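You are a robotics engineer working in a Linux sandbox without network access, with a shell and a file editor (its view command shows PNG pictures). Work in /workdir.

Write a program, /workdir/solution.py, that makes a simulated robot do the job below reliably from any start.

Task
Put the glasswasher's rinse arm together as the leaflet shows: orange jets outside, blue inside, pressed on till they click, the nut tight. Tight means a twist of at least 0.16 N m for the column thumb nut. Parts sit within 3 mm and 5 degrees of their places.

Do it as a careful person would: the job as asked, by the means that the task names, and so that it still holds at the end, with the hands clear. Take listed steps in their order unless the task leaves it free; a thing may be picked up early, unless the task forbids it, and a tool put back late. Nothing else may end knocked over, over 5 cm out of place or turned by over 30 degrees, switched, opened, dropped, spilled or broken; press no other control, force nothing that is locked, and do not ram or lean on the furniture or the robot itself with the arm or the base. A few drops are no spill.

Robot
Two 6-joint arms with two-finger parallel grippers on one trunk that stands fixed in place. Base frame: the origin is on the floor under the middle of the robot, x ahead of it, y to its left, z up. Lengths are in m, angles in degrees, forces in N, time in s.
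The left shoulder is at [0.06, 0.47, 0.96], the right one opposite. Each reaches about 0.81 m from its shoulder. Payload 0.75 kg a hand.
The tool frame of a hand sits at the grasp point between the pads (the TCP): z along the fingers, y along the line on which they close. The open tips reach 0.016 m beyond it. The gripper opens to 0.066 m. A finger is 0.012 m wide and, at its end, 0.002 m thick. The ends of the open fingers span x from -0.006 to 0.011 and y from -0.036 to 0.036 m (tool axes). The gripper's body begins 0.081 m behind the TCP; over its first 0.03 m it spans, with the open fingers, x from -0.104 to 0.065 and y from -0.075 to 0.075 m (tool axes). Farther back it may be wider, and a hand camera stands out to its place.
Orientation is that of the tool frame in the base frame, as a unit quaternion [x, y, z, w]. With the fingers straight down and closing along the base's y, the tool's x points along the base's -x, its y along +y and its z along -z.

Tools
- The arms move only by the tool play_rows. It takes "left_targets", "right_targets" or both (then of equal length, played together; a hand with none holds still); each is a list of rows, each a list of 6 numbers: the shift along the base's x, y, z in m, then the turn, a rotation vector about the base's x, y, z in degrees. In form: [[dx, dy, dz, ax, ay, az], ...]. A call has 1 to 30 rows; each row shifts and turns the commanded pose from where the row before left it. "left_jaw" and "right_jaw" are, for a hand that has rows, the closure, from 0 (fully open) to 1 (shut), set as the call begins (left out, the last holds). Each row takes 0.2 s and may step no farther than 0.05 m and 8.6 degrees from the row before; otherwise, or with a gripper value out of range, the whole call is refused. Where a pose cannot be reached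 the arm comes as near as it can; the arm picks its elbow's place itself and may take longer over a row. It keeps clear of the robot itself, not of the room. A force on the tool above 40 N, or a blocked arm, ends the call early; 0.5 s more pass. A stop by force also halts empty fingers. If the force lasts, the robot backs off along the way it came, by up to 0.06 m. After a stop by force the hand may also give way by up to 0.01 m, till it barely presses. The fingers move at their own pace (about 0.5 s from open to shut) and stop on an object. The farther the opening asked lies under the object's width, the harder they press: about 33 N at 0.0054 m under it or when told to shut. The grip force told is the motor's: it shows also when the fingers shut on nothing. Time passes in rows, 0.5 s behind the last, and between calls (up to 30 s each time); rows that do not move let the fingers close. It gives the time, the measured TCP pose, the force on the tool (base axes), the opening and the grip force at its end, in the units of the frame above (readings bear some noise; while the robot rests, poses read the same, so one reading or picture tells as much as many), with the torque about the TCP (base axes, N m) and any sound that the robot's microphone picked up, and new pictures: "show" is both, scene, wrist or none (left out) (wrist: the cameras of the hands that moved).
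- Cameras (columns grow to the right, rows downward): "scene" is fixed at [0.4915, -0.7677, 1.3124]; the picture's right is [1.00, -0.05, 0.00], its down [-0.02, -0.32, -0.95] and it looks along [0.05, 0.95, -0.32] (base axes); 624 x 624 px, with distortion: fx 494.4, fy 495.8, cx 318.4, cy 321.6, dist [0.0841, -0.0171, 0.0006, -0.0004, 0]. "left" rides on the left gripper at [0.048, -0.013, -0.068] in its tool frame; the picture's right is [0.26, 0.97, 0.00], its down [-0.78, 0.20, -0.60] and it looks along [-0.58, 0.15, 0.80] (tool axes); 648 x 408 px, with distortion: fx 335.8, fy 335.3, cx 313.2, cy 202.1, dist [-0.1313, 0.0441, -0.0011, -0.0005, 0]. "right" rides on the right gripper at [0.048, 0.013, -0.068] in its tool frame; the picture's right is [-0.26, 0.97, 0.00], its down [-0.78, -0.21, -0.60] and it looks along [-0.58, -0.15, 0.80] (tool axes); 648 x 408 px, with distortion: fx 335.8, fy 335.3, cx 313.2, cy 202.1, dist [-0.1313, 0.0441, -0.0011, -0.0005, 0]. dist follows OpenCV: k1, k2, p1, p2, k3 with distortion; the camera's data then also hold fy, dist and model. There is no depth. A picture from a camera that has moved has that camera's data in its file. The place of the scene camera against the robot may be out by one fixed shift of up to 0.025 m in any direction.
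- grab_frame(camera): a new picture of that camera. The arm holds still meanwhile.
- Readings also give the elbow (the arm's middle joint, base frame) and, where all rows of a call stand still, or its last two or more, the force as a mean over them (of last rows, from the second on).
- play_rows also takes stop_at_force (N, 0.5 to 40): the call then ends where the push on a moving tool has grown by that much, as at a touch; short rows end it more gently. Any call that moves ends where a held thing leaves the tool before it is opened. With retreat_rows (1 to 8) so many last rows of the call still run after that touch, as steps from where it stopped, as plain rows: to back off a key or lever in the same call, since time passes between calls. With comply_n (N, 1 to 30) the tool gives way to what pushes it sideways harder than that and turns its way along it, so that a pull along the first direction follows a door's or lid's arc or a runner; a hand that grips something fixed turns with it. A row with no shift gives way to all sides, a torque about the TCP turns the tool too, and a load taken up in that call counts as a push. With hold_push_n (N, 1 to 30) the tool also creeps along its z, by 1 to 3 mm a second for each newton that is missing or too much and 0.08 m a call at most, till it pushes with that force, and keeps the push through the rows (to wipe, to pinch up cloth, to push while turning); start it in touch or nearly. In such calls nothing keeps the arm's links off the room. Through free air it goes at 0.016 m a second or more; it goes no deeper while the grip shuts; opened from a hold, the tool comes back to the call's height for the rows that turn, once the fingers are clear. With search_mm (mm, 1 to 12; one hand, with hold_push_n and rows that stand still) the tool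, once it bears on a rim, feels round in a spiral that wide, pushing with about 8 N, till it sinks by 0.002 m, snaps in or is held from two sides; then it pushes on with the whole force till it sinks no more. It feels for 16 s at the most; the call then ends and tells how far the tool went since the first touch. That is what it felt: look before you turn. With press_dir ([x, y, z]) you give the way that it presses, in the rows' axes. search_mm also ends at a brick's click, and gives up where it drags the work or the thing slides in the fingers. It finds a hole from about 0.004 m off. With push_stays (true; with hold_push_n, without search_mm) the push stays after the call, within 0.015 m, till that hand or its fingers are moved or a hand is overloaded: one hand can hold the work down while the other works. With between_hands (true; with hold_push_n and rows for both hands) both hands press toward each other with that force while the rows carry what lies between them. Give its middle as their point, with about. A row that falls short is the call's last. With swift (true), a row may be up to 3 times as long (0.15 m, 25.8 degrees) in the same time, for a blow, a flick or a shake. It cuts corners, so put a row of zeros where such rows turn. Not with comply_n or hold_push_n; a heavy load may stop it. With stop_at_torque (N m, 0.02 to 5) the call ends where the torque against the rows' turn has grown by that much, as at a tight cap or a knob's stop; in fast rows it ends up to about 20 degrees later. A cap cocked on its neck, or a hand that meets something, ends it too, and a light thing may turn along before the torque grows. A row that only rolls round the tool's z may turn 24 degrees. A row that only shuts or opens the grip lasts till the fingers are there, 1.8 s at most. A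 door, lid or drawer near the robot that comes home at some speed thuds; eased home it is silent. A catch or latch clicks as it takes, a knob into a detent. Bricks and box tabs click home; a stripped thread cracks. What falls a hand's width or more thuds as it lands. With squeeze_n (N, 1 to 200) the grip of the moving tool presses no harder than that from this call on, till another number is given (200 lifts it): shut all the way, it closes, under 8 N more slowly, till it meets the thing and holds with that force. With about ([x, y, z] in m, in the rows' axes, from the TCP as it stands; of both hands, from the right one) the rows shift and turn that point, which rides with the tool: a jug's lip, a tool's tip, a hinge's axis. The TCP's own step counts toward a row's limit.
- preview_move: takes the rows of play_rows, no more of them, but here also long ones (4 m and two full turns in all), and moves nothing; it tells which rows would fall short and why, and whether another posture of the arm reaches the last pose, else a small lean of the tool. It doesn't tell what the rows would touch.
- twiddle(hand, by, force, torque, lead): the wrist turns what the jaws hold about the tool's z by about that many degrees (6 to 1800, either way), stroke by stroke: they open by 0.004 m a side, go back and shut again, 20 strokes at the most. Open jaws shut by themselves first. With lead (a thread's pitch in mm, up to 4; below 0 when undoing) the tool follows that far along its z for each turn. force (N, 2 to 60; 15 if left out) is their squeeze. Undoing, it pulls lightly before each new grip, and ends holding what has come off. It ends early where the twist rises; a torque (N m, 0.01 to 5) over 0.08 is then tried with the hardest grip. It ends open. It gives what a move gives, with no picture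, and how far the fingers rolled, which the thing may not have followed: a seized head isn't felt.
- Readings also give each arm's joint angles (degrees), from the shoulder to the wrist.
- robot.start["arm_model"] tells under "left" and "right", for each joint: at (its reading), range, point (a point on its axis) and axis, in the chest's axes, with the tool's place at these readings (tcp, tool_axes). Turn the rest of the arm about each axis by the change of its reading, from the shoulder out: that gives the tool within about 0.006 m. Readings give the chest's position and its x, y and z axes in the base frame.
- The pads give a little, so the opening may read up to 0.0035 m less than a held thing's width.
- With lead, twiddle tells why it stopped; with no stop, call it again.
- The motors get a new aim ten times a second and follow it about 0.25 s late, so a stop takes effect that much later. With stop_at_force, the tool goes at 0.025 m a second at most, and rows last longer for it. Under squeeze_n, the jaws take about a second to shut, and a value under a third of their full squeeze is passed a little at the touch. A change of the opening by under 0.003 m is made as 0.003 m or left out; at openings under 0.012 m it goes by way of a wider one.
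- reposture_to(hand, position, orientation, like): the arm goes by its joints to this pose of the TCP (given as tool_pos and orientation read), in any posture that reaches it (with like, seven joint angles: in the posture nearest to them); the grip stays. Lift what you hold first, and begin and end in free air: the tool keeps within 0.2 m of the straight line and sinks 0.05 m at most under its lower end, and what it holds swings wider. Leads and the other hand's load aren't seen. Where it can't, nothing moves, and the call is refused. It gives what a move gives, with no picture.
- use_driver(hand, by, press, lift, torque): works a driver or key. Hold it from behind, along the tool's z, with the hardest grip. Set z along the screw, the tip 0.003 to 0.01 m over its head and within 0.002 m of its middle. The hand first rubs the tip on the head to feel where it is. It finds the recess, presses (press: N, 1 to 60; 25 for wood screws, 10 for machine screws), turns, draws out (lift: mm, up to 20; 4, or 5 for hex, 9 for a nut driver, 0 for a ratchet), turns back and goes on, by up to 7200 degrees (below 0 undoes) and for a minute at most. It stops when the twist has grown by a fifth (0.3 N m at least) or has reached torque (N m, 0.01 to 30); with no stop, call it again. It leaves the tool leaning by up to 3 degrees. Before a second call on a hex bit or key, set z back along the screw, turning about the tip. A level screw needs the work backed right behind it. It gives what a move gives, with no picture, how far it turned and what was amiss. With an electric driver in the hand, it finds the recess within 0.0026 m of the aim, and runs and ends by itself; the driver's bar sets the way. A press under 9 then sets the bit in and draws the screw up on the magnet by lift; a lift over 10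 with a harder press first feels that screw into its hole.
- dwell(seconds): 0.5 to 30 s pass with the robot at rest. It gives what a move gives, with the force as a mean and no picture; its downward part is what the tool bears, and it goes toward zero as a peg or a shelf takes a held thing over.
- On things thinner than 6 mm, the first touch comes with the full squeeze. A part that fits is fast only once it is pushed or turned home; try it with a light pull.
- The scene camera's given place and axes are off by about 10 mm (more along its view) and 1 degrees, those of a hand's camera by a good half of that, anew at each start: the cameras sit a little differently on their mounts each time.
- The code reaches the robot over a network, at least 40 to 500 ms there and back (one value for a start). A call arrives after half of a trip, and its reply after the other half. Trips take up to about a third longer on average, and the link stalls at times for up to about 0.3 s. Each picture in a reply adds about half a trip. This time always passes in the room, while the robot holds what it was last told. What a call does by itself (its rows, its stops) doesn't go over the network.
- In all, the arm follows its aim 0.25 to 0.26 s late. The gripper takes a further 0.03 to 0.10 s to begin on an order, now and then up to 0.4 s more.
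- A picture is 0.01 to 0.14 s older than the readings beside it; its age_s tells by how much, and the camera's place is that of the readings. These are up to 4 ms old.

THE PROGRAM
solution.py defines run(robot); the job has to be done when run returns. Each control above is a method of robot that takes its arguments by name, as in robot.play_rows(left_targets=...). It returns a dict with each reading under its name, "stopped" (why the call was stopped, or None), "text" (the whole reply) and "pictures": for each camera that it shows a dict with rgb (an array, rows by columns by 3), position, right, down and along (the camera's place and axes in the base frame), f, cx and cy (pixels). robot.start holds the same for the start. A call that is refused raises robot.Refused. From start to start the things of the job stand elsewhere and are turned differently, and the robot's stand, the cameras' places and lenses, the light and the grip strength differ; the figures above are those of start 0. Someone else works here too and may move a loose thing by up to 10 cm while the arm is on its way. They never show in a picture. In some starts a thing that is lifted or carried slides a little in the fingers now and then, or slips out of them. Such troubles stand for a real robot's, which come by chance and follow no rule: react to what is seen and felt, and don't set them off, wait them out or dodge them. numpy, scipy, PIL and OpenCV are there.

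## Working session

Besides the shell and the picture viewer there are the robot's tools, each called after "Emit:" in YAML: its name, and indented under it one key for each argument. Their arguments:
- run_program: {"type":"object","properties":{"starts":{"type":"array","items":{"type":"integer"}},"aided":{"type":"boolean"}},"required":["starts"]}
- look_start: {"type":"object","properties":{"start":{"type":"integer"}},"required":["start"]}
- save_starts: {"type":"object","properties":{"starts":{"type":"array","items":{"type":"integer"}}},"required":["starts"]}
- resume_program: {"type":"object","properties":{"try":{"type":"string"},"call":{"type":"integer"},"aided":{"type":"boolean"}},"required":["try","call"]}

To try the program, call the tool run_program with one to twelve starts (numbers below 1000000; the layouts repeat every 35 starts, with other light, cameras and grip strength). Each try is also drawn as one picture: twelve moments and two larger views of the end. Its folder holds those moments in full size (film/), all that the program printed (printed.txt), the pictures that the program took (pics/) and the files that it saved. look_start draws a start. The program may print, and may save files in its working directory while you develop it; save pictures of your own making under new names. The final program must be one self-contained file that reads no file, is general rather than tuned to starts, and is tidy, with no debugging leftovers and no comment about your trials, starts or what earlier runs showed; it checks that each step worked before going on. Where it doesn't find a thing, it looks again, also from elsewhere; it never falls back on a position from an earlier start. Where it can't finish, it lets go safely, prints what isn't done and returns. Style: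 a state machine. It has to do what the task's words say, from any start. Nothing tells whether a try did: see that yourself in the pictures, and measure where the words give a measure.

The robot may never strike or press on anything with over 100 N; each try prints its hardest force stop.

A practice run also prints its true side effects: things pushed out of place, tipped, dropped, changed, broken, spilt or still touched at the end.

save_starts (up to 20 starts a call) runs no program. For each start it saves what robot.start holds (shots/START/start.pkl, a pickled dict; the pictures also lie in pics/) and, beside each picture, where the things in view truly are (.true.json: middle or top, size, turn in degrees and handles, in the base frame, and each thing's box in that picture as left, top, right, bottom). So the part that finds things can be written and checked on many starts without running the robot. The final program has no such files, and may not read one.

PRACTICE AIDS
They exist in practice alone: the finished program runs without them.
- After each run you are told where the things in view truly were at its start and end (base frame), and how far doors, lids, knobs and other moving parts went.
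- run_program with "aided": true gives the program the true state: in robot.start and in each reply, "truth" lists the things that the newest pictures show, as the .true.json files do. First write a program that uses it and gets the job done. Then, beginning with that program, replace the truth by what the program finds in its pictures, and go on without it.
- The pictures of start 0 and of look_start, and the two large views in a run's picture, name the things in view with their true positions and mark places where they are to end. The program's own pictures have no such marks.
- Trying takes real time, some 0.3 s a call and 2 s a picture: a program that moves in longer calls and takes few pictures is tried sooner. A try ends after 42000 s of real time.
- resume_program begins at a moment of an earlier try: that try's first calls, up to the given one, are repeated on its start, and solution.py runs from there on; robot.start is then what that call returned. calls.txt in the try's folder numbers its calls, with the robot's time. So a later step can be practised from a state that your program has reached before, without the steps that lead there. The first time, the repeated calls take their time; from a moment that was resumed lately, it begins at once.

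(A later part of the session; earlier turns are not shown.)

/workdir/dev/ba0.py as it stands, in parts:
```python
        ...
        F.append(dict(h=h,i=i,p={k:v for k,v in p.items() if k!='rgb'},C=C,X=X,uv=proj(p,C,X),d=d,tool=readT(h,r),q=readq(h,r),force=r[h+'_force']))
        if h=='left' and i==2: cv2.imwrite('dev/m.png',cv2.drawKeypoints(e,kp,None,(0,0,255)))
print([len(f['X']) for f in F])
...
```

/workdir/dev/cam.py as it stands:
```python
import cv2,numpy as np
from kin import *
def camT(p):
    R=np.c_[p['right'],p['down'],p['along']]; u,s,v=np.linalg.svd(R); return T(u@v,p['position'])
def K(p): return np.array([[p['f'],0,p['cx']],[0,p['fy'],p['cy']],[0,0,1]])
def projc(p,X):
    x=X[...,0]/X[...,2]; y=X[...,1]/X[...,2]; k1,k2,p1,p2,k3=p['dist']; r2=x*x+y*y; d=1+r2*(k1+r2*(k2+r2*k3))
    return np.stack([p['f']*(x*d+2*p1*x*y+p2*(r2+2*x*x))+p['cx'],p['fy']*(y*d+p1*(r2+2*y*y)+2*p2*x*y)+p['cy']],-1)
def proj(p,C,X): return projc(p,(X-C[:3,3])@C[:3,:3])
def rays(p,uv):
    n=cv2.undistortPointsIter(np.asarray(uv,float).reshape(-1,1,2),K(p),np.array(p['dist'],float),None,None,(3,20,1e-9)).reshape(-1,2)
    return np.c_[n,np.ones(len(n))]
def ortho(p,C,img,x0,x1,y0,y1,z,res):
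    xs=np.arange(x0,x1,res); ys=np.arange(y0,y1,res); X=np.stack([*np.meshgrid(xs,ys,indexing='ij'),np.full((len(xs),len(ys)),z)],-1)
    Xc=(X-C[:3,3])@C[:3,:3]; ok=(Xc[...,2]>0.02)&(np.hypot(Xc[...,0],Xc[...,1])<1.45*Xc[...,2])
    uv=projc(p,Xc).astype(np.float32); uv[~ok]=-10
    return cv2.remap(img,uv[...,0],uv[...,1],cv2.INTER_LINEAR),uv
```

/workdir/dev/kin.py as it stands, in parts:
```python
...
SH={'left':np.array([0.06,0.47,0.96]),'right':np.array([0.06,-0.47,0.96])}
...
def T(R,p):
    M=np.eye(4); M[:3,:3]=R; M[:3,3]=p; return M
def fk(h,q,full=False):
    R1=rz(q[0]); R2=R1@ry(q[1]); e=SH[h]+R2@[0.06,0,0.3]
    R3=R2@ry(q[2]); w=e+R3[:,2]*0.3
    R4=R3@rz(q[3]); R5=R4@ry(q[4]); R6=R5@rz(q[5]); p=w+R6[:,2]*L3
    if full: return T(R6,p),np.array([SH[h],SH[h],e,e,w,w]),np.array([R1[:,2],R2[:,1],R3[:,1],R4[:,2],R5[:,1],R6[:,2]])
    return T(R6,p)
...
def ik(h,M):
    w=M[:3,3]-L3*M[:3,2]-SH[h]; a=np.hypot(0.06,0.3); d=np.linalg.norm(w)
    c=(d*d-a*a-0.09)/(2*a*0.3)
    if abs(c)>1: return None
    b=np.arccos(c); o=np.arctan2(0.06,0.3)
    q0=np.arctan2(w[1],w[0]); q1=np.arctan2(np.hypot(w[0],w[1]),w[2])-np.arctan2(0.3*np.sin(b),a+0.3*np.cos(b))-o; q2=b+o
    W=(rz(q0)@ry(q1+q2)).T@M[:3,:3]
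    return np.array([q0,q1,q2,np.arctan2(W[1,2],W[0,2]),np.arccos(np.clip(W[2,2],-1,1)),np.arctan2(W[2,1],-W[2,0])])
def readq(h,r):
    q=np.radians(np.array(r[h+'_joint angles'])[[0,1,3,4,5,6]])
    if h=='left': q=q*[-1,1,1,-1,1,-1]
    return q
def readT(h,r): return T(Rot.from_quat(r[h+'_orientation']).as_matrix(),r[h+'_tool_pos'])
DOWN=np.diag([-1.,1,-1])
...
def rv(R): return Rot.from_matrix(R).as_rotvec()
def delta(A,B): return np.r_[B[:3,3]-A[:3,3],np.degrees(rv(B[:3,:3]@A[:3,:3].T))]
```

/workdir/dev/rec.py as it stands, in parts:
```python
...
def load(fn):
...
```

```bash
cd /workdir; cat > dev/an5.py <<'E'
import sys; sys.path.insert(0,'/workdir/dev')
from kin import *; from rec import load
from scipy.optimize import least_squares
np.set_printoptions(precision=2,suppress=True,linewidth=190)
for s in [0,5,17]:
  L=load(f'runs/005_start{s}/log.pkl')
  for h in SH:
    c0=readT(h,L[0][2]); Rr=np.eye(3); d=np.zeros(3); D=[];Q=[];TA=[]
    for name,kw,r,dt in L[1:]:
        for row in kw[h+'_targets']:
            Rr=Rot.from_rotvec(np.radians(row[3:])).as_matrix()@Rr; d=d+row[:3]
        q=ik(h,readT(h,r)); M,P,A=fk(h,q,True); Q.append(q); D.append((Rr,d)); TA.append(np.cross(A,P[4]-P)@r[h+'_force']+A@r[h+'_moment'])
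    Q,TA=np.array(Q),np.array(TA)
    def EE(x):
        R0=Rot.from_rotvec(x[3:6]).as_matrix()@c0[:3,:3]
        return np.degrees(np.array([ik(h,T(R@R0,c0[:3,3]+x[:3]+d)) for R,d in D])-Q)
    def res(x): return np.r_[(EE(x)+x[6:12]*TA-x[12:18]).ravel(),x[12:18]*1.0]
    x=least_squares(res,np.zeros(18),x_scale=0.01).x
    R0=Rot.from_rotvec(x[3:6]).as_matrix()@c0[:3,:3]
    print(s,h,'dp',x[:3]*1000,'drot',np.degrees(x[3:6]),'cmd0 vs down',np.degrees(rv(R0@DOWN.T)),'p',(c0[:3,3]+x[:3])*1000,'\n   c',x[6:12],'bias',x[12:],'res',res(x)[:-6].reshape(-1,6).std(0))
    E=EE(x); dq=np.degrees(np.diff(Q,axis=0,prepend=Q[:1]))
    print('   lo',np.array([np.median(E[:31,j][dq[:31,j]<-3]) for j in range(6)]),'hi',np.array([np.median(E[:31,j][dq[:31,j]>3]) for j in range(6)]),'sd',np.array([np.std(E[:31,j][dq[:31,j]>3]) for j in range(6)]))
    if s==17 and h=='left':
        for i in range(30,61): print(dq[i],E[i])
E
python3 dev/an5.py
```

```text
0 left dp [-0.21  1.59  5.36] drot [-0.71 -0.46  0.1 ] cmd0 vs down [-0.13 -0.01 -0.02] p [ 295.89  195.29 1135.86] 
   c [0.27 0.29 0.33 1.9  0.6  1.94] bias [ 0.11 -0.71 -0.29 -0.07 -0.12 -0.  ] res [0.14 0.22 0.32 0.12 0.22 0.22]
   lo [-0.07 -1.47 -0.69 -0.22 -0.35 -0.24] hi [ 0.2  -0.3   0.1   0.18  0.1   0.1 ] sd [0.1  0.21 0.29 0.07 0.2  0.2 ]
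0 right dp [-0.3  -1.55  5.24] drot [ 0.87 -0.5  -0.18] cmd0 vs down [ 0.18 -0.04  0.16] p [ 272.5   -95.75 1135.04] 
   c [0.18 0.29 0.36 1.74 0.54 2.21] bias [-0.14 -0.55 -0.25  0.01 -0.3  -0.  ] res [0.15 0.19 0.3  0.15 0.23 0.21]
   lo [-0.22 -1.19 -0.97 -0.23 -0.38 -0.31] hi [-0.04 -0.03 -0.01  0.29  0.09  0.13] sd [0.16 0.25 0.33 0.22 0.25 0.22]
5 left dp [-0.09  0.53  7.04] drot [-0.92 -0.5  -0.12] cmd0 vs down [-0.   -0.04 -0.34] p [ 277.61   81.63 1135.24] 
   c [0.13 0.29 0.38 1.06 0.78 2.59] bias [-0.15 -0.32 -0.75  0.16  0.06  0.  ] res [0.15 0.2  0.21 0.16 0.17 0.18]
   lo [-0.15 -0.77 -1.27 -0.13 -0.21 -0.24] hi [-0.08  0.07 -0.16  0.29  0.21  0.17] sd [0.16 0.21 0.25 0.17 0.19 0.11]
5 right dp [-1.76  1.54  4.94] drot [ 0.75 -0.56  0.33] cmd0 vs down [ 0.17 -0.1   0.44] p [ 301.24 -180.06 1134.74] 
   c [0.18 0.29 0.31 1.29 0.59 3.16] bias [ 0.29 -0.68 -0.29 -0.01 -0.1  -0.  ] res [0.16 0.22 0.32 0.14 0.25 0.18]
   lo [ 0.22 -1.27 -0.56 -0.18 -0.36 -0.15] hi [ 0.42 -0.32  0.08  0.17  0.02  0.14] sd [0.15 0.26 0.31 0.17 0.25 0.25]
17 left dp [-1.23  0.07  5.2 ] drot [-0.75 -0.55 -0.12] cmd0 vs down [-0.18  0.02 -0.23] p [ 294.17  194.77 1135.7 ] 
   c [0.32 0.31 0.35 1.95 0.68 2.19] bias [-0.05 -0.78 -0.17 -0.09 -0.12 -0.  ] res [0.13 0.21 0.28 0.12 0.19 0.2 ]
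   lo [-0.15 -1.52 -0.69 -0.34 -0.31 -0.1 ] hi [ 0.11 -0.39  0.2   0.13  0.09  0.25] sd [0.09 0.26 0.22 0.18 0.31 0.16]
[ 15.27  26.64 -32.69  -2.4   27.03  23.64] [ 0.05 -0.03 -1.14 -0.03  0.22  0.35]
[ 0.03  0.45 -0.64  0.04  0.08  0.39] [ 0.16 -0.13 -1.   -0.08  0.29  0.1 ]
[ 0.2   0.35 -0.53  0.    0.18  0.2 ] [ 0.1  -0.12 -0.98 -0.08  0.25  0.04]
[ 0.18  0.39 -0.69  0.    0.3   0.05] [ 0.05 -0.15 -0.8  -0.08  0.1   0.13]
[ 0.09  0.47 -0.55 -0.04  0.19  0.2 ] [ 0.1  -0.26 -0.76 -0.04  0.07  0.06]
[ 0.22  0.4  -0.5   0.    0.1   0.1 ] [ 0.02 -0.3  -0.78 -0.04  0.12  0.09]
[0. 0. 0. 0. 0. 0.] [-0.12 -0.66 -0.26 -0.04 -0.03 -0.04]
[-0.12  0.02  0.05  0.07  0.08 -0.12] [-0.13 -1.04  0.21 -0.11 -0.26 -0.06]
[-0.14 -0.08  0.47  0.02 -0.14 -0.13] [-0.13 -1.33  0.24 -0.13 -0.27 -0.06]
[-0.09  0.03  0.24 -0.02  0.08 -0.09] [-0.18 -1.72  0.5  -0.11 -0.5  -0.1 ]
[-0.1  -0.21  0.63 -0.08 -0.2  -0.1 ] [-0.22 -1.86  0.37 -0.03 -0.44 -0.14]
[ 0.   -0.2   0.24  0.   -0.04  0.  ] [ 0.01 -1.88  0.43 -0.03 -0.47  0.09]
[ 0.06 -0.08  0.21  0.   -0.13  0.2 ] [ 0.18 -2.01  0.51 -0.03 -0.43  0.13]
[ 0.29 -0.33  0.42  0.05 -0.19  0.16] [ 0.13 -1.88  0.38 -0.08 -0.32  0.21]
[ 0.29 -0.23  0.35  0.01 -0.11  0.42] [ 0.09 -1.86  0.32 -0.09 -0.28  0.03]
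[ 0.13 -0.23  0.45  0.   -0.21  0.13] [ 0.2  -1.83  0.16 -0.1  -0.15  0.14]
[ 0.    0.   -0.02 -0.    0.02 -0.  ] [-0.04 -1.63 -0.1  -0.1  -0.09 -0.1 ]
[ 0.    0.   -0.04 -0.    0.04 -0.  ] [-0.28 -1.42 -0.35 -0.09 -0.05 -0.34]
[-0.28 -0.03 -0.11  0.03  0.03 -0.42] [-0.24 -1.18 -0.53 -0.12 -0.01 -0.16]
[-0.24 -0.1  -0.06 -0.03 -0.1  -0.24] [-0.23 -0.87 -0.77 -0.09  0.18 -0.16]
[-0.33  0.09 -0.46  0.04  0.25 -0.22] [-0.13 -0.75 -0.61 -0.12  0.   -0.17]
[ 0.04  0.04 -0.25 -0.04  0.31  0.03] [-0.17 -0.77 -0.77 -0.08  0.08 -0.21]
[-0.01 -0.05 -0.41  0.04  0.35 -0.13] [-0.16 -0.7  -0.77 -0.12  0.12 -0.09]
[-0.01  0.03 -0.44 -0.    0.41 -0.02] [-0.15 -0.71 -0.75 -0.12  0.1  -0.08]
[-0.   -0.09 -0.03 -0.    0.12 -0.01] [-0.14 -0.59 -1.14 -0.12  0.38 -0.07]
[ 0.04  0.07 -0.85 -0.07  0.63  0.16] [-0.18 -0.63 -0.72 -0.06  0.14 -0.24]
[ 0.01  0.02 -0.04 -0.    0.03 -0.13] [-0.19 -0.68 -0.25 -0.06 -0.28 -0.11]
[-0.03 -0.05  0.12  0.02 -0.44  0.1 ] [-0.15 -0.66  0.05 -0.07 -0.24 -0.21]
[ 0.01 -0.    0.43  0.   -0.42  0.01] [-0.16 -0.68  0.04 -0.07 -0.21 -0.21]
[-0.01  0.01  0.46 -0.04 -0.37 -0.01] [-0.15 -0.72 -0.01 -0.03 -0.23 -0.2 ]
[ 0.03 -0.01  0.29  0.   -0.27  0.03] [-0.18 -0.72  0.12 -0.03 -0.35 -0.23]
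17 right dp [-0.63 -2.14  7.67] drot [ 1.19 -0.65 -0.28] cmd0 vs down [ 0.27 -0.19 -0.05] p [ 279.67  -72.64 1137.17] 
   c [0.12 0.31 0.32 1.46 0.73 1.34] bias [-0.1  -0.67 -0.27  0.02 -0.13  0.  ] res [0.13 0.14 0.19 0.12 0.17 0.19]
   lo [-0.15 -1.37 -0.75 -0.15 -0.36 -0.05] hi [ 0.05 -0.23  0.07  0.29  0.13  0.2 ] sd [0.15 0.14 0.23 0.11 0.2  0.18]
```

```bash
cd /workdir; cat > dev/an6.py <<'E'
import sys; sys.path.insert(0,'/workdir/dev')
from kin import *; from rec import load
from cam import camT
np.set_printoptions(precision=2,suppress=True,linewidth=190)
for s in [0,5,17]:
  L=load(f'runs/005_start{s}/log.pkl')
  for h in SH:
    A=[];b=[];o=[]
    for name,kw,r,dt in L[:32]:
        q=readq(h,r); M,P,Ax=fk(h,q,True); R=readT(h,r)
        A.append(np.c_[np.eye(3),M[:3,:3]]); b.append(R[:3,3]-M[:3,3]); o.append(delta(M,R)[3:])
    A=np.vstack(A); b=np.hstack(b); x=np.linalg.lstsq(A,b,rcond=None)[0]
    print(s,h,x*1000,(b-A@x).reshape(-1,3).std(0)*1000,np.mean(o,0),np.std(o,0))
  print(np.array([L[i][2]['left_tool_pos'] for i in range(61,66)])*1000, [L[i][2]['left_joint angles'] for i in range(62,66)])
E
python3 dev/an6.py
```

```text
0 left [-0.31  0.27  0.   -0.05 -0.03 -0.12] [0.18 0.23 0.29] [-0.01 -0.04  0.05] [0.07 0.05 0.06]
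0 right [-0.38 -0.28  0.02 -0.1   0.    0.07] [0.2  0.22 0.31] [-0.01 -0.03 -0.03] [0.06 0.07 0.07]
[[ 419.7  251.8 1050.4]
 [ 419.8  251.7 1049.4]
 [ 418.9  252.  1049.2]
 [ 419.   252.  1049.2]
 [ 418.9  252.  1049. ]] [[31.1, 12.3, 0.0, 76.0, 0.4, 92.0, 11.0], [31.1, 12.3, 0.0, 76.0, 0.5, 92.3, 11.0], [31.1, 12.3, 0.0, 76.0, 0.5, 92.3, 11.0], [31.1, 12.3, 0.0, 76.0, 0.5, 92.3, 11.0]]
5 left [-0.36  0.27  0.14 -0.18  0.01  0.12] [0.18 0.22 0.3 ] [-0.02 -0.06  0.06] [0.06 0.06 0.07]
5 right [-0.3  -0.17  0.26  0.05 -0.03  0.22] [0.23 0.22 0.25] [ 0.03 -0.04 -0.05] [0.07 0.06 0.07]
[[ 419.5  252.  1054.9]
 [ 419.1  251.5 1054.5]
 [ 418.8  251.2 1054.2]
 [ 419.5  251.7 1052.9]
 [ 419.1  251.3 1052.7]] [[30.9, 12.0, 0.0, 75.4, 0.9, 92.5, 11.0], [30.9, 12.0, 0.0, 75.5, 1.0, 92.5, 11.0], [30.9, 12.1, 0.0, 75.7, 0.8, 92.3, 11.0], [30.9, 12.1, 0.0, 75.7, 1.0, 92.3, 11.0]]
17 left [-0.41  0.17 -0.14 -0.16  0.01 -0.08] [0.17 0.18 0.34] [-0.02 -0.03  0.04] [0.07 0.07 0.06]
17 right [-0.32 -0.33  0.15 -0.1   0.09  0.17] [0.23 0.22 0.25] [ 0.03 -0.03 -0.06] [0.05 0.06 0.05]
[[ 419.8  251.1 1050.5]
 [ 419.5  251.  1049.7]
 [ 419.4  251.  1049.4]
 [ 419.3  251.  1049.3]
 [ 419.3  250.9 1049.2]] [[31.1, 12.4, 0.0, 75.9, 0.5, 92.0, 10.9], [31.1, 12.4, 0.0, 76.0, 0.5, 92.0, 10.9], [31.1, 12.4, 0.0, 76.0, 0.5, 92.0, 10.9], [31.1, 12.4, 0.0, 76.0, 0.5, 92.0, 10.9]]
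```

```bash
cd /workdir; mkdir -p src
cat > src/10_geometry.py <<'E'
# ------------------------------------------------------------------ geometry

UP = np.array([0.0, 0.0, 1.0])
FINGERS_DOWN = np.diag([-1.0, 1.0, -1.0])


def rot_x(a):
    c, s = math.cos(a), math.sin(a)
    return np.array([[1, 0, 0], [0, c, -s], [0, s, c]])


def rot_y(a):
    c, s = math.cos(a), math.sin(a)
    return np.array([[c, 0, s], [0, 1, 0], [-s, 0, c]])


def rot_z(a):
    c, s = math.cos(a), math.sin(a)
    return np.array([[c, -s, 0], [s, c, 0], [0, 0, 1]])


def rot_of(vector):
    return cv2.Rodrigues(np.asarray(vector, float).reshape(3, 1))[0]


def vector_of(rotation):
    return Rotation.from_matrix(rotation).as_rotvec()


def unit(v):
    return v / (np.linalg.norm(v, axis=-1, keepdims=True) + 1e-12)


def angle_between(a, b):
    return math.acos(np.clip(unit(np.asarray(a, float)) @ unit(np.asarray(b, float)), -1, 1))


def wrap(a):
    return (a + math.pi) % (2 * math.pi) - math.pi


def heading(v):
    return math.atan2(v[1], v[0])


def level(angle):
    return np.array([math.cos(angle), math.sin(angle), 0.0])


def turn_onto(a, b):
    """The smallest rotation that takes direction a to direction b."""
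    axis = np.cross(a, b)
    if np.linalg.norm(axis) < 1e-9:
        axis = np.cross(a, [1, 0, 0] if abs(unit(a)[0]) < 0.9 else [0, 1, 0])
    return rot_of(unit(axis) * angle_between(a, b))


def frame(rotation=None, position=(0, 0, 0)):
    pose = np.eye(4)
    if rotation is not None:
        pose[:3, :3] = rotation
    pose[:3, 3] = position
    return pose


def inverse(pose):
    return frame(pose[:3, :3].T, -pose[:3, :3].T @ pose[:3, 3])


def carry(pose, points):
    return np.asarray(points) @ pose[:3, :3].T + pose[:3, 3]


def shifted(pose, shift):
    return frame(pose[:3, :3], pose[:3, 3] + shift)


def nudged(pose, step):
    """The pose after a shift (step[:3]) and a turn (step[3:]) about its own origin, both in outer axes."""
    return frame(rot_of(step[3:6]) @ pose[:3, :3], pose[:3, 3] + step[:3])


def step_between(a, b):
    return np.r_[b[:3, 3] - a[:3, 3], vector_of(b[:3, :3] @ a[:3, :3].T)]


def attitude(yaw, pitch=0.0, roll=0.0):
    """Fingers down with the camera looking along yaw, then raised that way by pitch and sideways by roll."""
    return rot_z(yaw) @ rot_y(-pitch) @ rot_x(roll) @ FINGERS_DOWN


# ------------------------------------------------------------------ the arms' kinematics

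SHOULDERS = {'left': np.array([0.06, 0.47, 0.96]), 'right': np.array([0.06, -0.47, 0.96])}
UPPER_ARM = np.array([0.05955, 0.0, 0.3])
FOREARM = 0.3
WRIST_TO_TCP = 0.1998
JOINT_MIN = np.radians([-170, -100, 26, -150, 12, -168])
JOINT_MAX = np.radians([170, 68, 170, 150, 123, 168])


def chain(side, q):
    """The tool's pose, and a point on and the direction of each joint's axis."""
    waist = rot_z(q[0])
    upper = waist @ rot_y(q[1])
    fore = upper @ rot_y(q[2])
    rolled = fore @ rot_z(q[3])
    hand = rolled @ rot_y(q[4])
    shoulder = SHOULDERS[side]
    elbow = shoulder + upper @ UPPER_ARM
    wrist = elbow + FOREARM * fore[:, 2]
    tool = frame(hand @ rot_z(q[5]), wrist + WRIST_TO_TCP * hand[:, 2])
    points = np.array([shoulder, shoulder, elbow, elbow, wrist, wrist])
    axes = np.array([UP, upper[:, 1], fore[:, 1], fore[:, 2], hand[:, 1], hand[:, 2]])
    return tool, points, axes


def forward(side, q):
    return chain(side, q)[0]


def jacobian(side, q, point=(0, 0, 0)):
    tool, points, axes = chain(side, q)
    return np.vstack([np.cross(axes, carry(tool, point) - points).T, axes.T])


def solve_joints(side, pose):
    """Elbow-up joint angles for a tool pose; None where the wrist is out of reach."""
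    x, y, z = pose[:3, 3] - WRIST_TO_TCP * pose[:3, 2] - SHOULDERS[side]
    upper, kink = math.hypot(UPPER_ARM[0], UPPER_ARM[2]), math.atan2(UPPER_ARM[0], UPPER_ARM[2])
    cosine = (x * x + y * y + z * z - upper ** 2 - FOREARM ** 2) / (2 * upper * FOREARM)
    if abs(cosine) > 1:
        return None
    bend = math.acos(cosine)
    waist = math.atan2(y, x)
    lean = math.atan2(math.hypot(x, y), z) - math.atan2(FOREARM * math.sin(bend), upper + FOREARM * cosine)
    w = (rot_z(waist) @ rot_y(lean + bend)).T @ pose[:3, :3]
    return np.array([waist, lean - kink, bend + kink, math.atan2(w[1, 2], w[0, 2]),
                     math.acos(max(-1.0, min(1.0, w[2, 2]))), math.atan2(w[2, 1], -w[2, 0])])


E
cat > src/00_head.py <<'E'
"""Puts the glasswasher's rinse arm together as the leaflet shows."""
import itertools
import math

import cv2
import numpy as np
from scipy.optimize import least_squares
from scipy.spatial.transform import Rotation

cv2.setNumThreads(1)
MM = 0.001
DEG = math.pi / 180


E
cat > src/20_camera.py <<'E'
# ------------------------------------------------------------------ pictures

class View:
    """A hand camera's picture, with the joint readings and the opening at which it was taken."""

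    def __init__(self, hand, picture):
        self.hand = hand
        self.q = hand.q.copy()
        self.opening = hand.opening
        self.rgb = np.ascontiguousarray(picture['rgb'][:, :, :3])
        self.size = np.array(self.rgb.shape[1::-1])
        self.focal = np.array([picture['f'], picture.get('fy', picture['f'])], float)
        self.centre = np.array([picture['cx'], picture['cy']], float)
        self.lens = np.array(picture.get('dist', np.zeros(5)), float)
        self.locate()

    def locate(self):
        self.tool = self.hand.pose_at(self.q)
        self.camera = self.tool @ self.hand.mount

    @property
    def eye(self):
        return self.camera[:3, 3]

    def pixels(self, local):
        """Pixels of points in camera axes; far outside the picture for points that the lens can't see."""
        depth = np.maximum(local[..., 2], 1e-4)
        x, y = local[..., 0] / depth, local[..., 1] / depth
        r2 = x * x + y * y
        shrink = np.sqrt(np.minimum(1, 2.6 / (r2 + 1e-12)))
        x, y, r2 = x * shrink, y * shrink, np.minimum(r2, 2.6)
        k1, k2, p1, p2, k3 = self.lens
        radial = 1 + r2 * (k1 + r2 * (k2 + r2 * k3))
        bent = np.stack([x * radial + 2 * p1 * x * y + p2 * (r2 + 2 * x * x),
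                         y * radial + p1 * (r2 + 2 * y * y) + 2 * p2 * x * y], -1)
        return bent * self.focal + self.centre

    def project(self, points):
        return self.pixels((np.asarray(points) - self.eye) @ self.camera[:3, :3])

    def local_rays(self, uv):
        matrix = np.array([[self.focal[0], 0, self.centre[0]], [0, self.focal[1], self.centre[1]], [0, 0, 1]])
        flat = cv2.undistortPointsIter(np.asarray(uv, float).reshape(-1, 1, 2), matrix, self.lens,
                                       None, None, (cv2.TERM_CRITERIA_COUNT, 12, 0)).reshape(-1, 2)
        return np.c_[flat, np.ones(len(flat))]

    def on_plane(self, uv, height):
        rays = self.local_rays(uv) @ self.camera[:3, :3].T
        return self.eye + rays * ((height - self.eye[2]) / np.minimum(rays[:, 2], -1e-3))[:, None]

    def inside(self, uv, margin=2):
        return np.all((uv >= margin) & (uv <= self.size - 1 - margin), -1)


def sample(image, uv):
    """Bilinear samples of an image at an array of pixels."""
    flat = np.asarray(uv, np.float32).reshape(-1, 2)
    count = len(flat)
    grid = np.zeros((count // 1000 + 1, 1000, 2), np.float32)
    grid.reshape(-1, 2)[:count] = flat
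    values = cv2.remap(image, grid, None, cv2.INTER_LINEAR, borderMode=cv2.BORDER_REPLICATE)
    return values.reshape((-1,) + image.shape[2:])[:count].reshape(uv.shape[:-1] + image.shape[2:])


def edge_strengths(image, uv, normals, reach):
    """How sharply the colour changes along each normal, at whole pixels from -reach to reach."""
    across = np.arange(-reach - 0.5, reach + 1)[None, :, None] * normals[:, None, :]
    along = (normals[:, ::-1] * [-1, 1])[:, None, :]
    colours = sum(sample(image, uv[:, None, :] + across + k * along) for k in (-1.2, 0, 1.2)) / 3
    return np.linalg.norm(np.diff(colours, axis=1), axis=2)


def nearest_edges(strengths, spread):
    """Per row the offset of the strongest edge near the middle, and its strength."""
    reach = strengths.shape[1] // 2
    inner = strengths[:, 1:-1]
    peaks = (inner >= strengths[:, :-2]) & (inner >= strengths[:, 2:])
    offsets = np.arange(1 - reach, reach)
    best = (np.sqrt(inner) * peaks * np.exp(-0.5 * (offsets / spread) ** 2)).argmax(1)
    rows = np.arange(len(best))
    a, b, c = (strengths[rows, best + k] for k in range(3))
    fraction = np.clip(0.5 * (c - a) / np.maximum(2 * b - a - c, 1e-6), -0.5, 0.5)
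    return offsets[best] + fraction, b * peaks[rows, best]


E
cat > dev/build.py <<'E'
import glob,sys
src=''.join(open(f).read() for f in sorted(glob.glob('/workdir/src/*.py'))).rstrip()+'\n'
open('/workdir/dev/lib.py','w').write(src)
if 'final' in sys.argv: open('/workdir/solution.py','w').write(src)
E
python3 dev/build.py
cat > dev/fing.py <<'E'
import sys; sys.path.insert(0,'/workdir/dev')
from lib import *; from rec import load
np.set_printoptions(precision=2,suppress=True,linewidth=170)
def mount(h):
    s=1 if h=='left' else -1
    R=np.array([[.2565*s,.9665,0],[-.776,.2058*s,-.5965],[-.5765,.153*s,.8026]]).T; u,_,v=np.linalg.svd(R)
    return frame(u@v,[0.0475,-0.013*s,-0.0675])
BA={(0,'left'):[1.42,.71,1.53,-.61,-.21,-.25],(0,'right'):[-5.9,3.81,7.2,.04,.29,.48],(5,'left'):[5.31,3.24,8.97,.05,-.05,-.22],(5,'right'):[-.7,-2.07,2.5,.38,-.24,.12],(17,'left'):[-3.54,0,-2.6,0,.33,.26],(17,'right'):[4.1,-1.8,-.4,.74,.26,-.35]}
class H: 
    q=np.zeros(6)
    def pose_at(s,q): return np.eye(4)
V={}
for s in [0,5,17]:
    L=load(f'runs/005_start{s}/log.pkl')
    for h in SHOULDERS:
        b=np.array(BA[s,h]); hd=H(); hd.mount=mount(h)@frame(rot_of(b[3:]*DEG),b[:3]*MM); V[s,h]=[]
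        for i in [62,63,64,65]:
            hd.opening=L[i][2][h+'_gripper_width']; V[s,h].append(View(hd,L[i][2]['pictures'][h]))
import pickle
if __name__=='__main__':
  v=V[17,'left']
  def tri(obs):
    A=[];b=[]
    for k,sg,uv in obs:
        w=v[k]; d=unit(w.local_rays([np.array(uv)/1.3-[648*(k%2),408*(k//2)]])[0]@w.camera[:3,:3].T)*[1,sg,1]; o=w.eye*[1,sg,1]-[0,w.opening/2,0]
        P=np.eye(3)-np.outer(d,d); A.append(P); b.append(P@o)
    A=np.vstack(A);b=np.hstack(b); x=np.linalg.lstsq(A,b,rcond=None)[0]; return x*1000,np.abs(A@x-b).max()*1000
  print('P1',tri([(0,-1,(358,169)),(0,1,(505,207)),(3,-1,(1123,681)),(3,1,(1412,754)),(1,1,(1306,196))]))
  print('P2',tri([(0,1,(490,242)),(3,-1,(1121,715)),(3,1,(1395,787)),(1,1,(1291,231))]))
  print('knuckle inner',tri([(0,-1,(268,296)),(0,1,(668,372)),(1,1,(1440,359)),(3,-1,(945,786)),(3,1,(1615,915))]))
  print('knuckle outer',tri([(0,-1,(88,243)),(0,1,(765,384)),(1,1,(1570,371)),(1,-1,(1045,262)),(2,-1,(270,812)),(2,1,(675,890))]))
  print('bulge inner',tri([(1,-1,(1220,322)),(2,-1,(478,872)),(0,-1,(235,297))]))
  print('bulge outer',tri([(1,-1,(972,253)),(2,-1,(230,806)),(0,-1,(5,226))]))
  print('slot apex',tri([(0,-1,(331,242)),(0,1,(519,279)),(3,-1,(1087,749)),(3,1,(1434,825))]))
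E
python3 dev/fing.py
```

```text
P1 (array([ 8.82, -0.17, 13.75]), np.float64(0.4779839942977541))
P2 (array([ 0.59, -0.81, 12.23]), np.float64(1.3437949667745395))
knuckle inner (array([ 19.02,   5.71, -38.9 ]), np.float64(0.5912531713280835))
knuckle outer (array([ 20.03,  22.62, -38.36]), np.float64(1.5423429641186985))
bulge inner (array([ 27.66,   6.4 , -48.6 ]), np.float64(0.45141118069947317))
bulge outer (array([ 26.23,  24.48, -44.97]), np.float64(0.5419840616905993))
slot apex (array([ 2.71,  1.64, -3.98]), np.float64(0.36888665058836606))
```

```bash
cd /workdir; cat > dev/fing2.py <<'E'
from fing import *
keys=list(V)
x0=np.r_[np.array([8.8,0,13.75, .6,-.3,12.2, 8.8,2,13.75, 19,5.7,-38.9, 20,22.6,-38.4, -14,3])*MM,np.zeros(6*len(keys))]
def segs(x):
    P1,P2,P3,Ki,Ko=x[:15].reshape(5,3); B=np.r_[x[15:17],-0.04]
    return [(P1,P2,np.linspace(.15,.85,6)),(P2,B,np.linspace(.04,.95,25)),(P3,Ko,np.linspace(.04,.9,25)),(P1,P3,np.array([.4,.6])),(P1,Ki,np.linspace(.04,.9,15))]
def pts(x,n,k,sg):
    v=V[keys[n]][k]; m=x[17+6*n:23+6*n]; C=v.hand.mount@frame(rot_of(m[3:]),m[:3]); out=[]
    near=(sg<0)==(keys[n][1]=='left')
    for i,(a,b,t) in enumerate(segs(x)):
        if near and k==1 and i<2: continue
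        if near and k==0 and i==0: continue
        if i==4 and not(near and k==1): continue
        P=(a+t[:,None]*(b-a)+[0,v.opening/2,0])*[1,sg,1]; d=unit(b-a)*[1,sg,1]*1e-4
        out.append(np.stack([v.pixels(carry(inverse(C),P)),v.pixels(carry(inverse(C),P+d))],1))
    return np.vstack(out)
sets=[(n,k,sg) for n in range(len(keys)) for k in [0,1,3] for sg in [-1,1]]
x=x0.copy()
for reach in [25,16,10,6,4,3,3]:
    obs=[]
    for n,k,sg in sets:
        v=V[keys[n]][k]; p=pts(x,n,k,sg); t=unit(p[:,1]-p[:,0]); nn=t[:,::-1]*[-1,1]
        o,st=nearest_edges(edge_strengths(v.rgb.astype(np.float32),p[:,0],nn,reach),reach*0.7); obs.append((p[:,0]+o[:,None]*nn,nn,(st>6)&v.inside(p[:,0],reach)))
    def res(x):
        r=[((pts(x,*s)[:,0]-o)*nn).sum(1)*w for s,(o,nn,w) in zip(sets,obs)]
        sg=np.concatenate([np.r_[[.0004]*3,[.0012]*2,.004] if k[0]!=17 else np.r_[[.002]*3,[.005]*3] for k in keys])
        return np.r_[np.concatenate(r),x[17:]/sg*1.0,(x-x0)[:17]/0.004]
    r=least_squares(res,x,loss='soft_l1',f_scale=max(0.7,reach/5),x_scale=0.001,max_nfev=8); x=r.x
    print(reach,np.median(np.abs(r.fun[r.fun!=0])),x[:17]*1000)
print(x[17:].reshape(-1,6)*np.r_[[1000]*3,[57.3]*3])
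ims=[]
for n,k in [(0,3),(1,0),(2,1),(3,3)]:
    im=cv2.resize(V[keys[n]][k].rgb[:,:,::-1],None,fx=2,fy=2,interpolation=cv2.INTER_CUBIC)
    for sg in [-1,1]:
        for p in pts(x,n,k,sg)[:,0]: cv2.circle(im,tuple(((p*2+0.5)*8).astype(int)),10,(0,0,255),-1,cv2.LINE_AA,3)
    ims.append(im[100:600,250:1050])
cv2.imwrite('dev/m.png',np.vstack([np.hstack(ims[:2]),np.hstack(ims[2:])]))
E
python3 dev/fing2.py
```

```text
25 0.18911665672448164 [  7.92  -0.21  15.36  -1.39  -0.08  15.58   7.92   0.57  18.72  -2.96   0.04   7.91  18.9   25.13 -36.88 -21.05   5.33]
16 0.11602335508919823 [  8.02  -0.06  15.79  -1.35  -0.12  15.6    7.94   0.61  18.51   8.06   0.04  15.09  18.94  25.39 -37.19 -21.61   5.57]
10 0.08996081245119016 [  7.95  -0.01  15.9   -1.34  -0.11  15.65   7.93   0.63  18.54  11.66   7.49 -38.05  18.9   25.4  -37.14 -21.68   5.59]
6 0.09092235217173801 [  8.07  -0.11  15.61  -1.33  -0.12  15.62   7.95   0.66  18.41  21.68   5.54 -38.5   19.03  25.77 -37.92 -21.69   5.59]
4 0.08846372460469047 [  8.08  -0.02  15.83  -1.28  -0.13  15.56   7.95   0.68  18.41  19.8    5.95 -38.8   18.9   25.37 -37.13 -21.66   5.59]
3 0.0838444720027339 [  8.18   0.    15.9   -1.27  -0.13  15.55   7.94   0.71  18.44  19.24   6.07 -39.28  19.21  26.06 -38.66 -21.67   5.59]
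3 0.0853382834576346 [  8.14   0.02  15.94  -1.27  -0.13  15.54   7.92   0.75  18.46  19.07   6.05 -39.17  18.96  25.41 -37.33 -21.66   5.59]
[[-0.22  0.15 -0.24 -0.02  0.11  0.07]
 [-0.35 -0.16  0.29  0.01  0.14 -0.41]
 [-0.37  0.19 -0.85 -0.07  0.21 -0.13]
 [-0.31 -0.15  0.16  0.07  0.17 -0.52]
 [-0.49 -0.24  0.13  0.1   0.18 -0.44]
 [-0.41 -0.18  0.19  0.04  0.06  0.06]]
```

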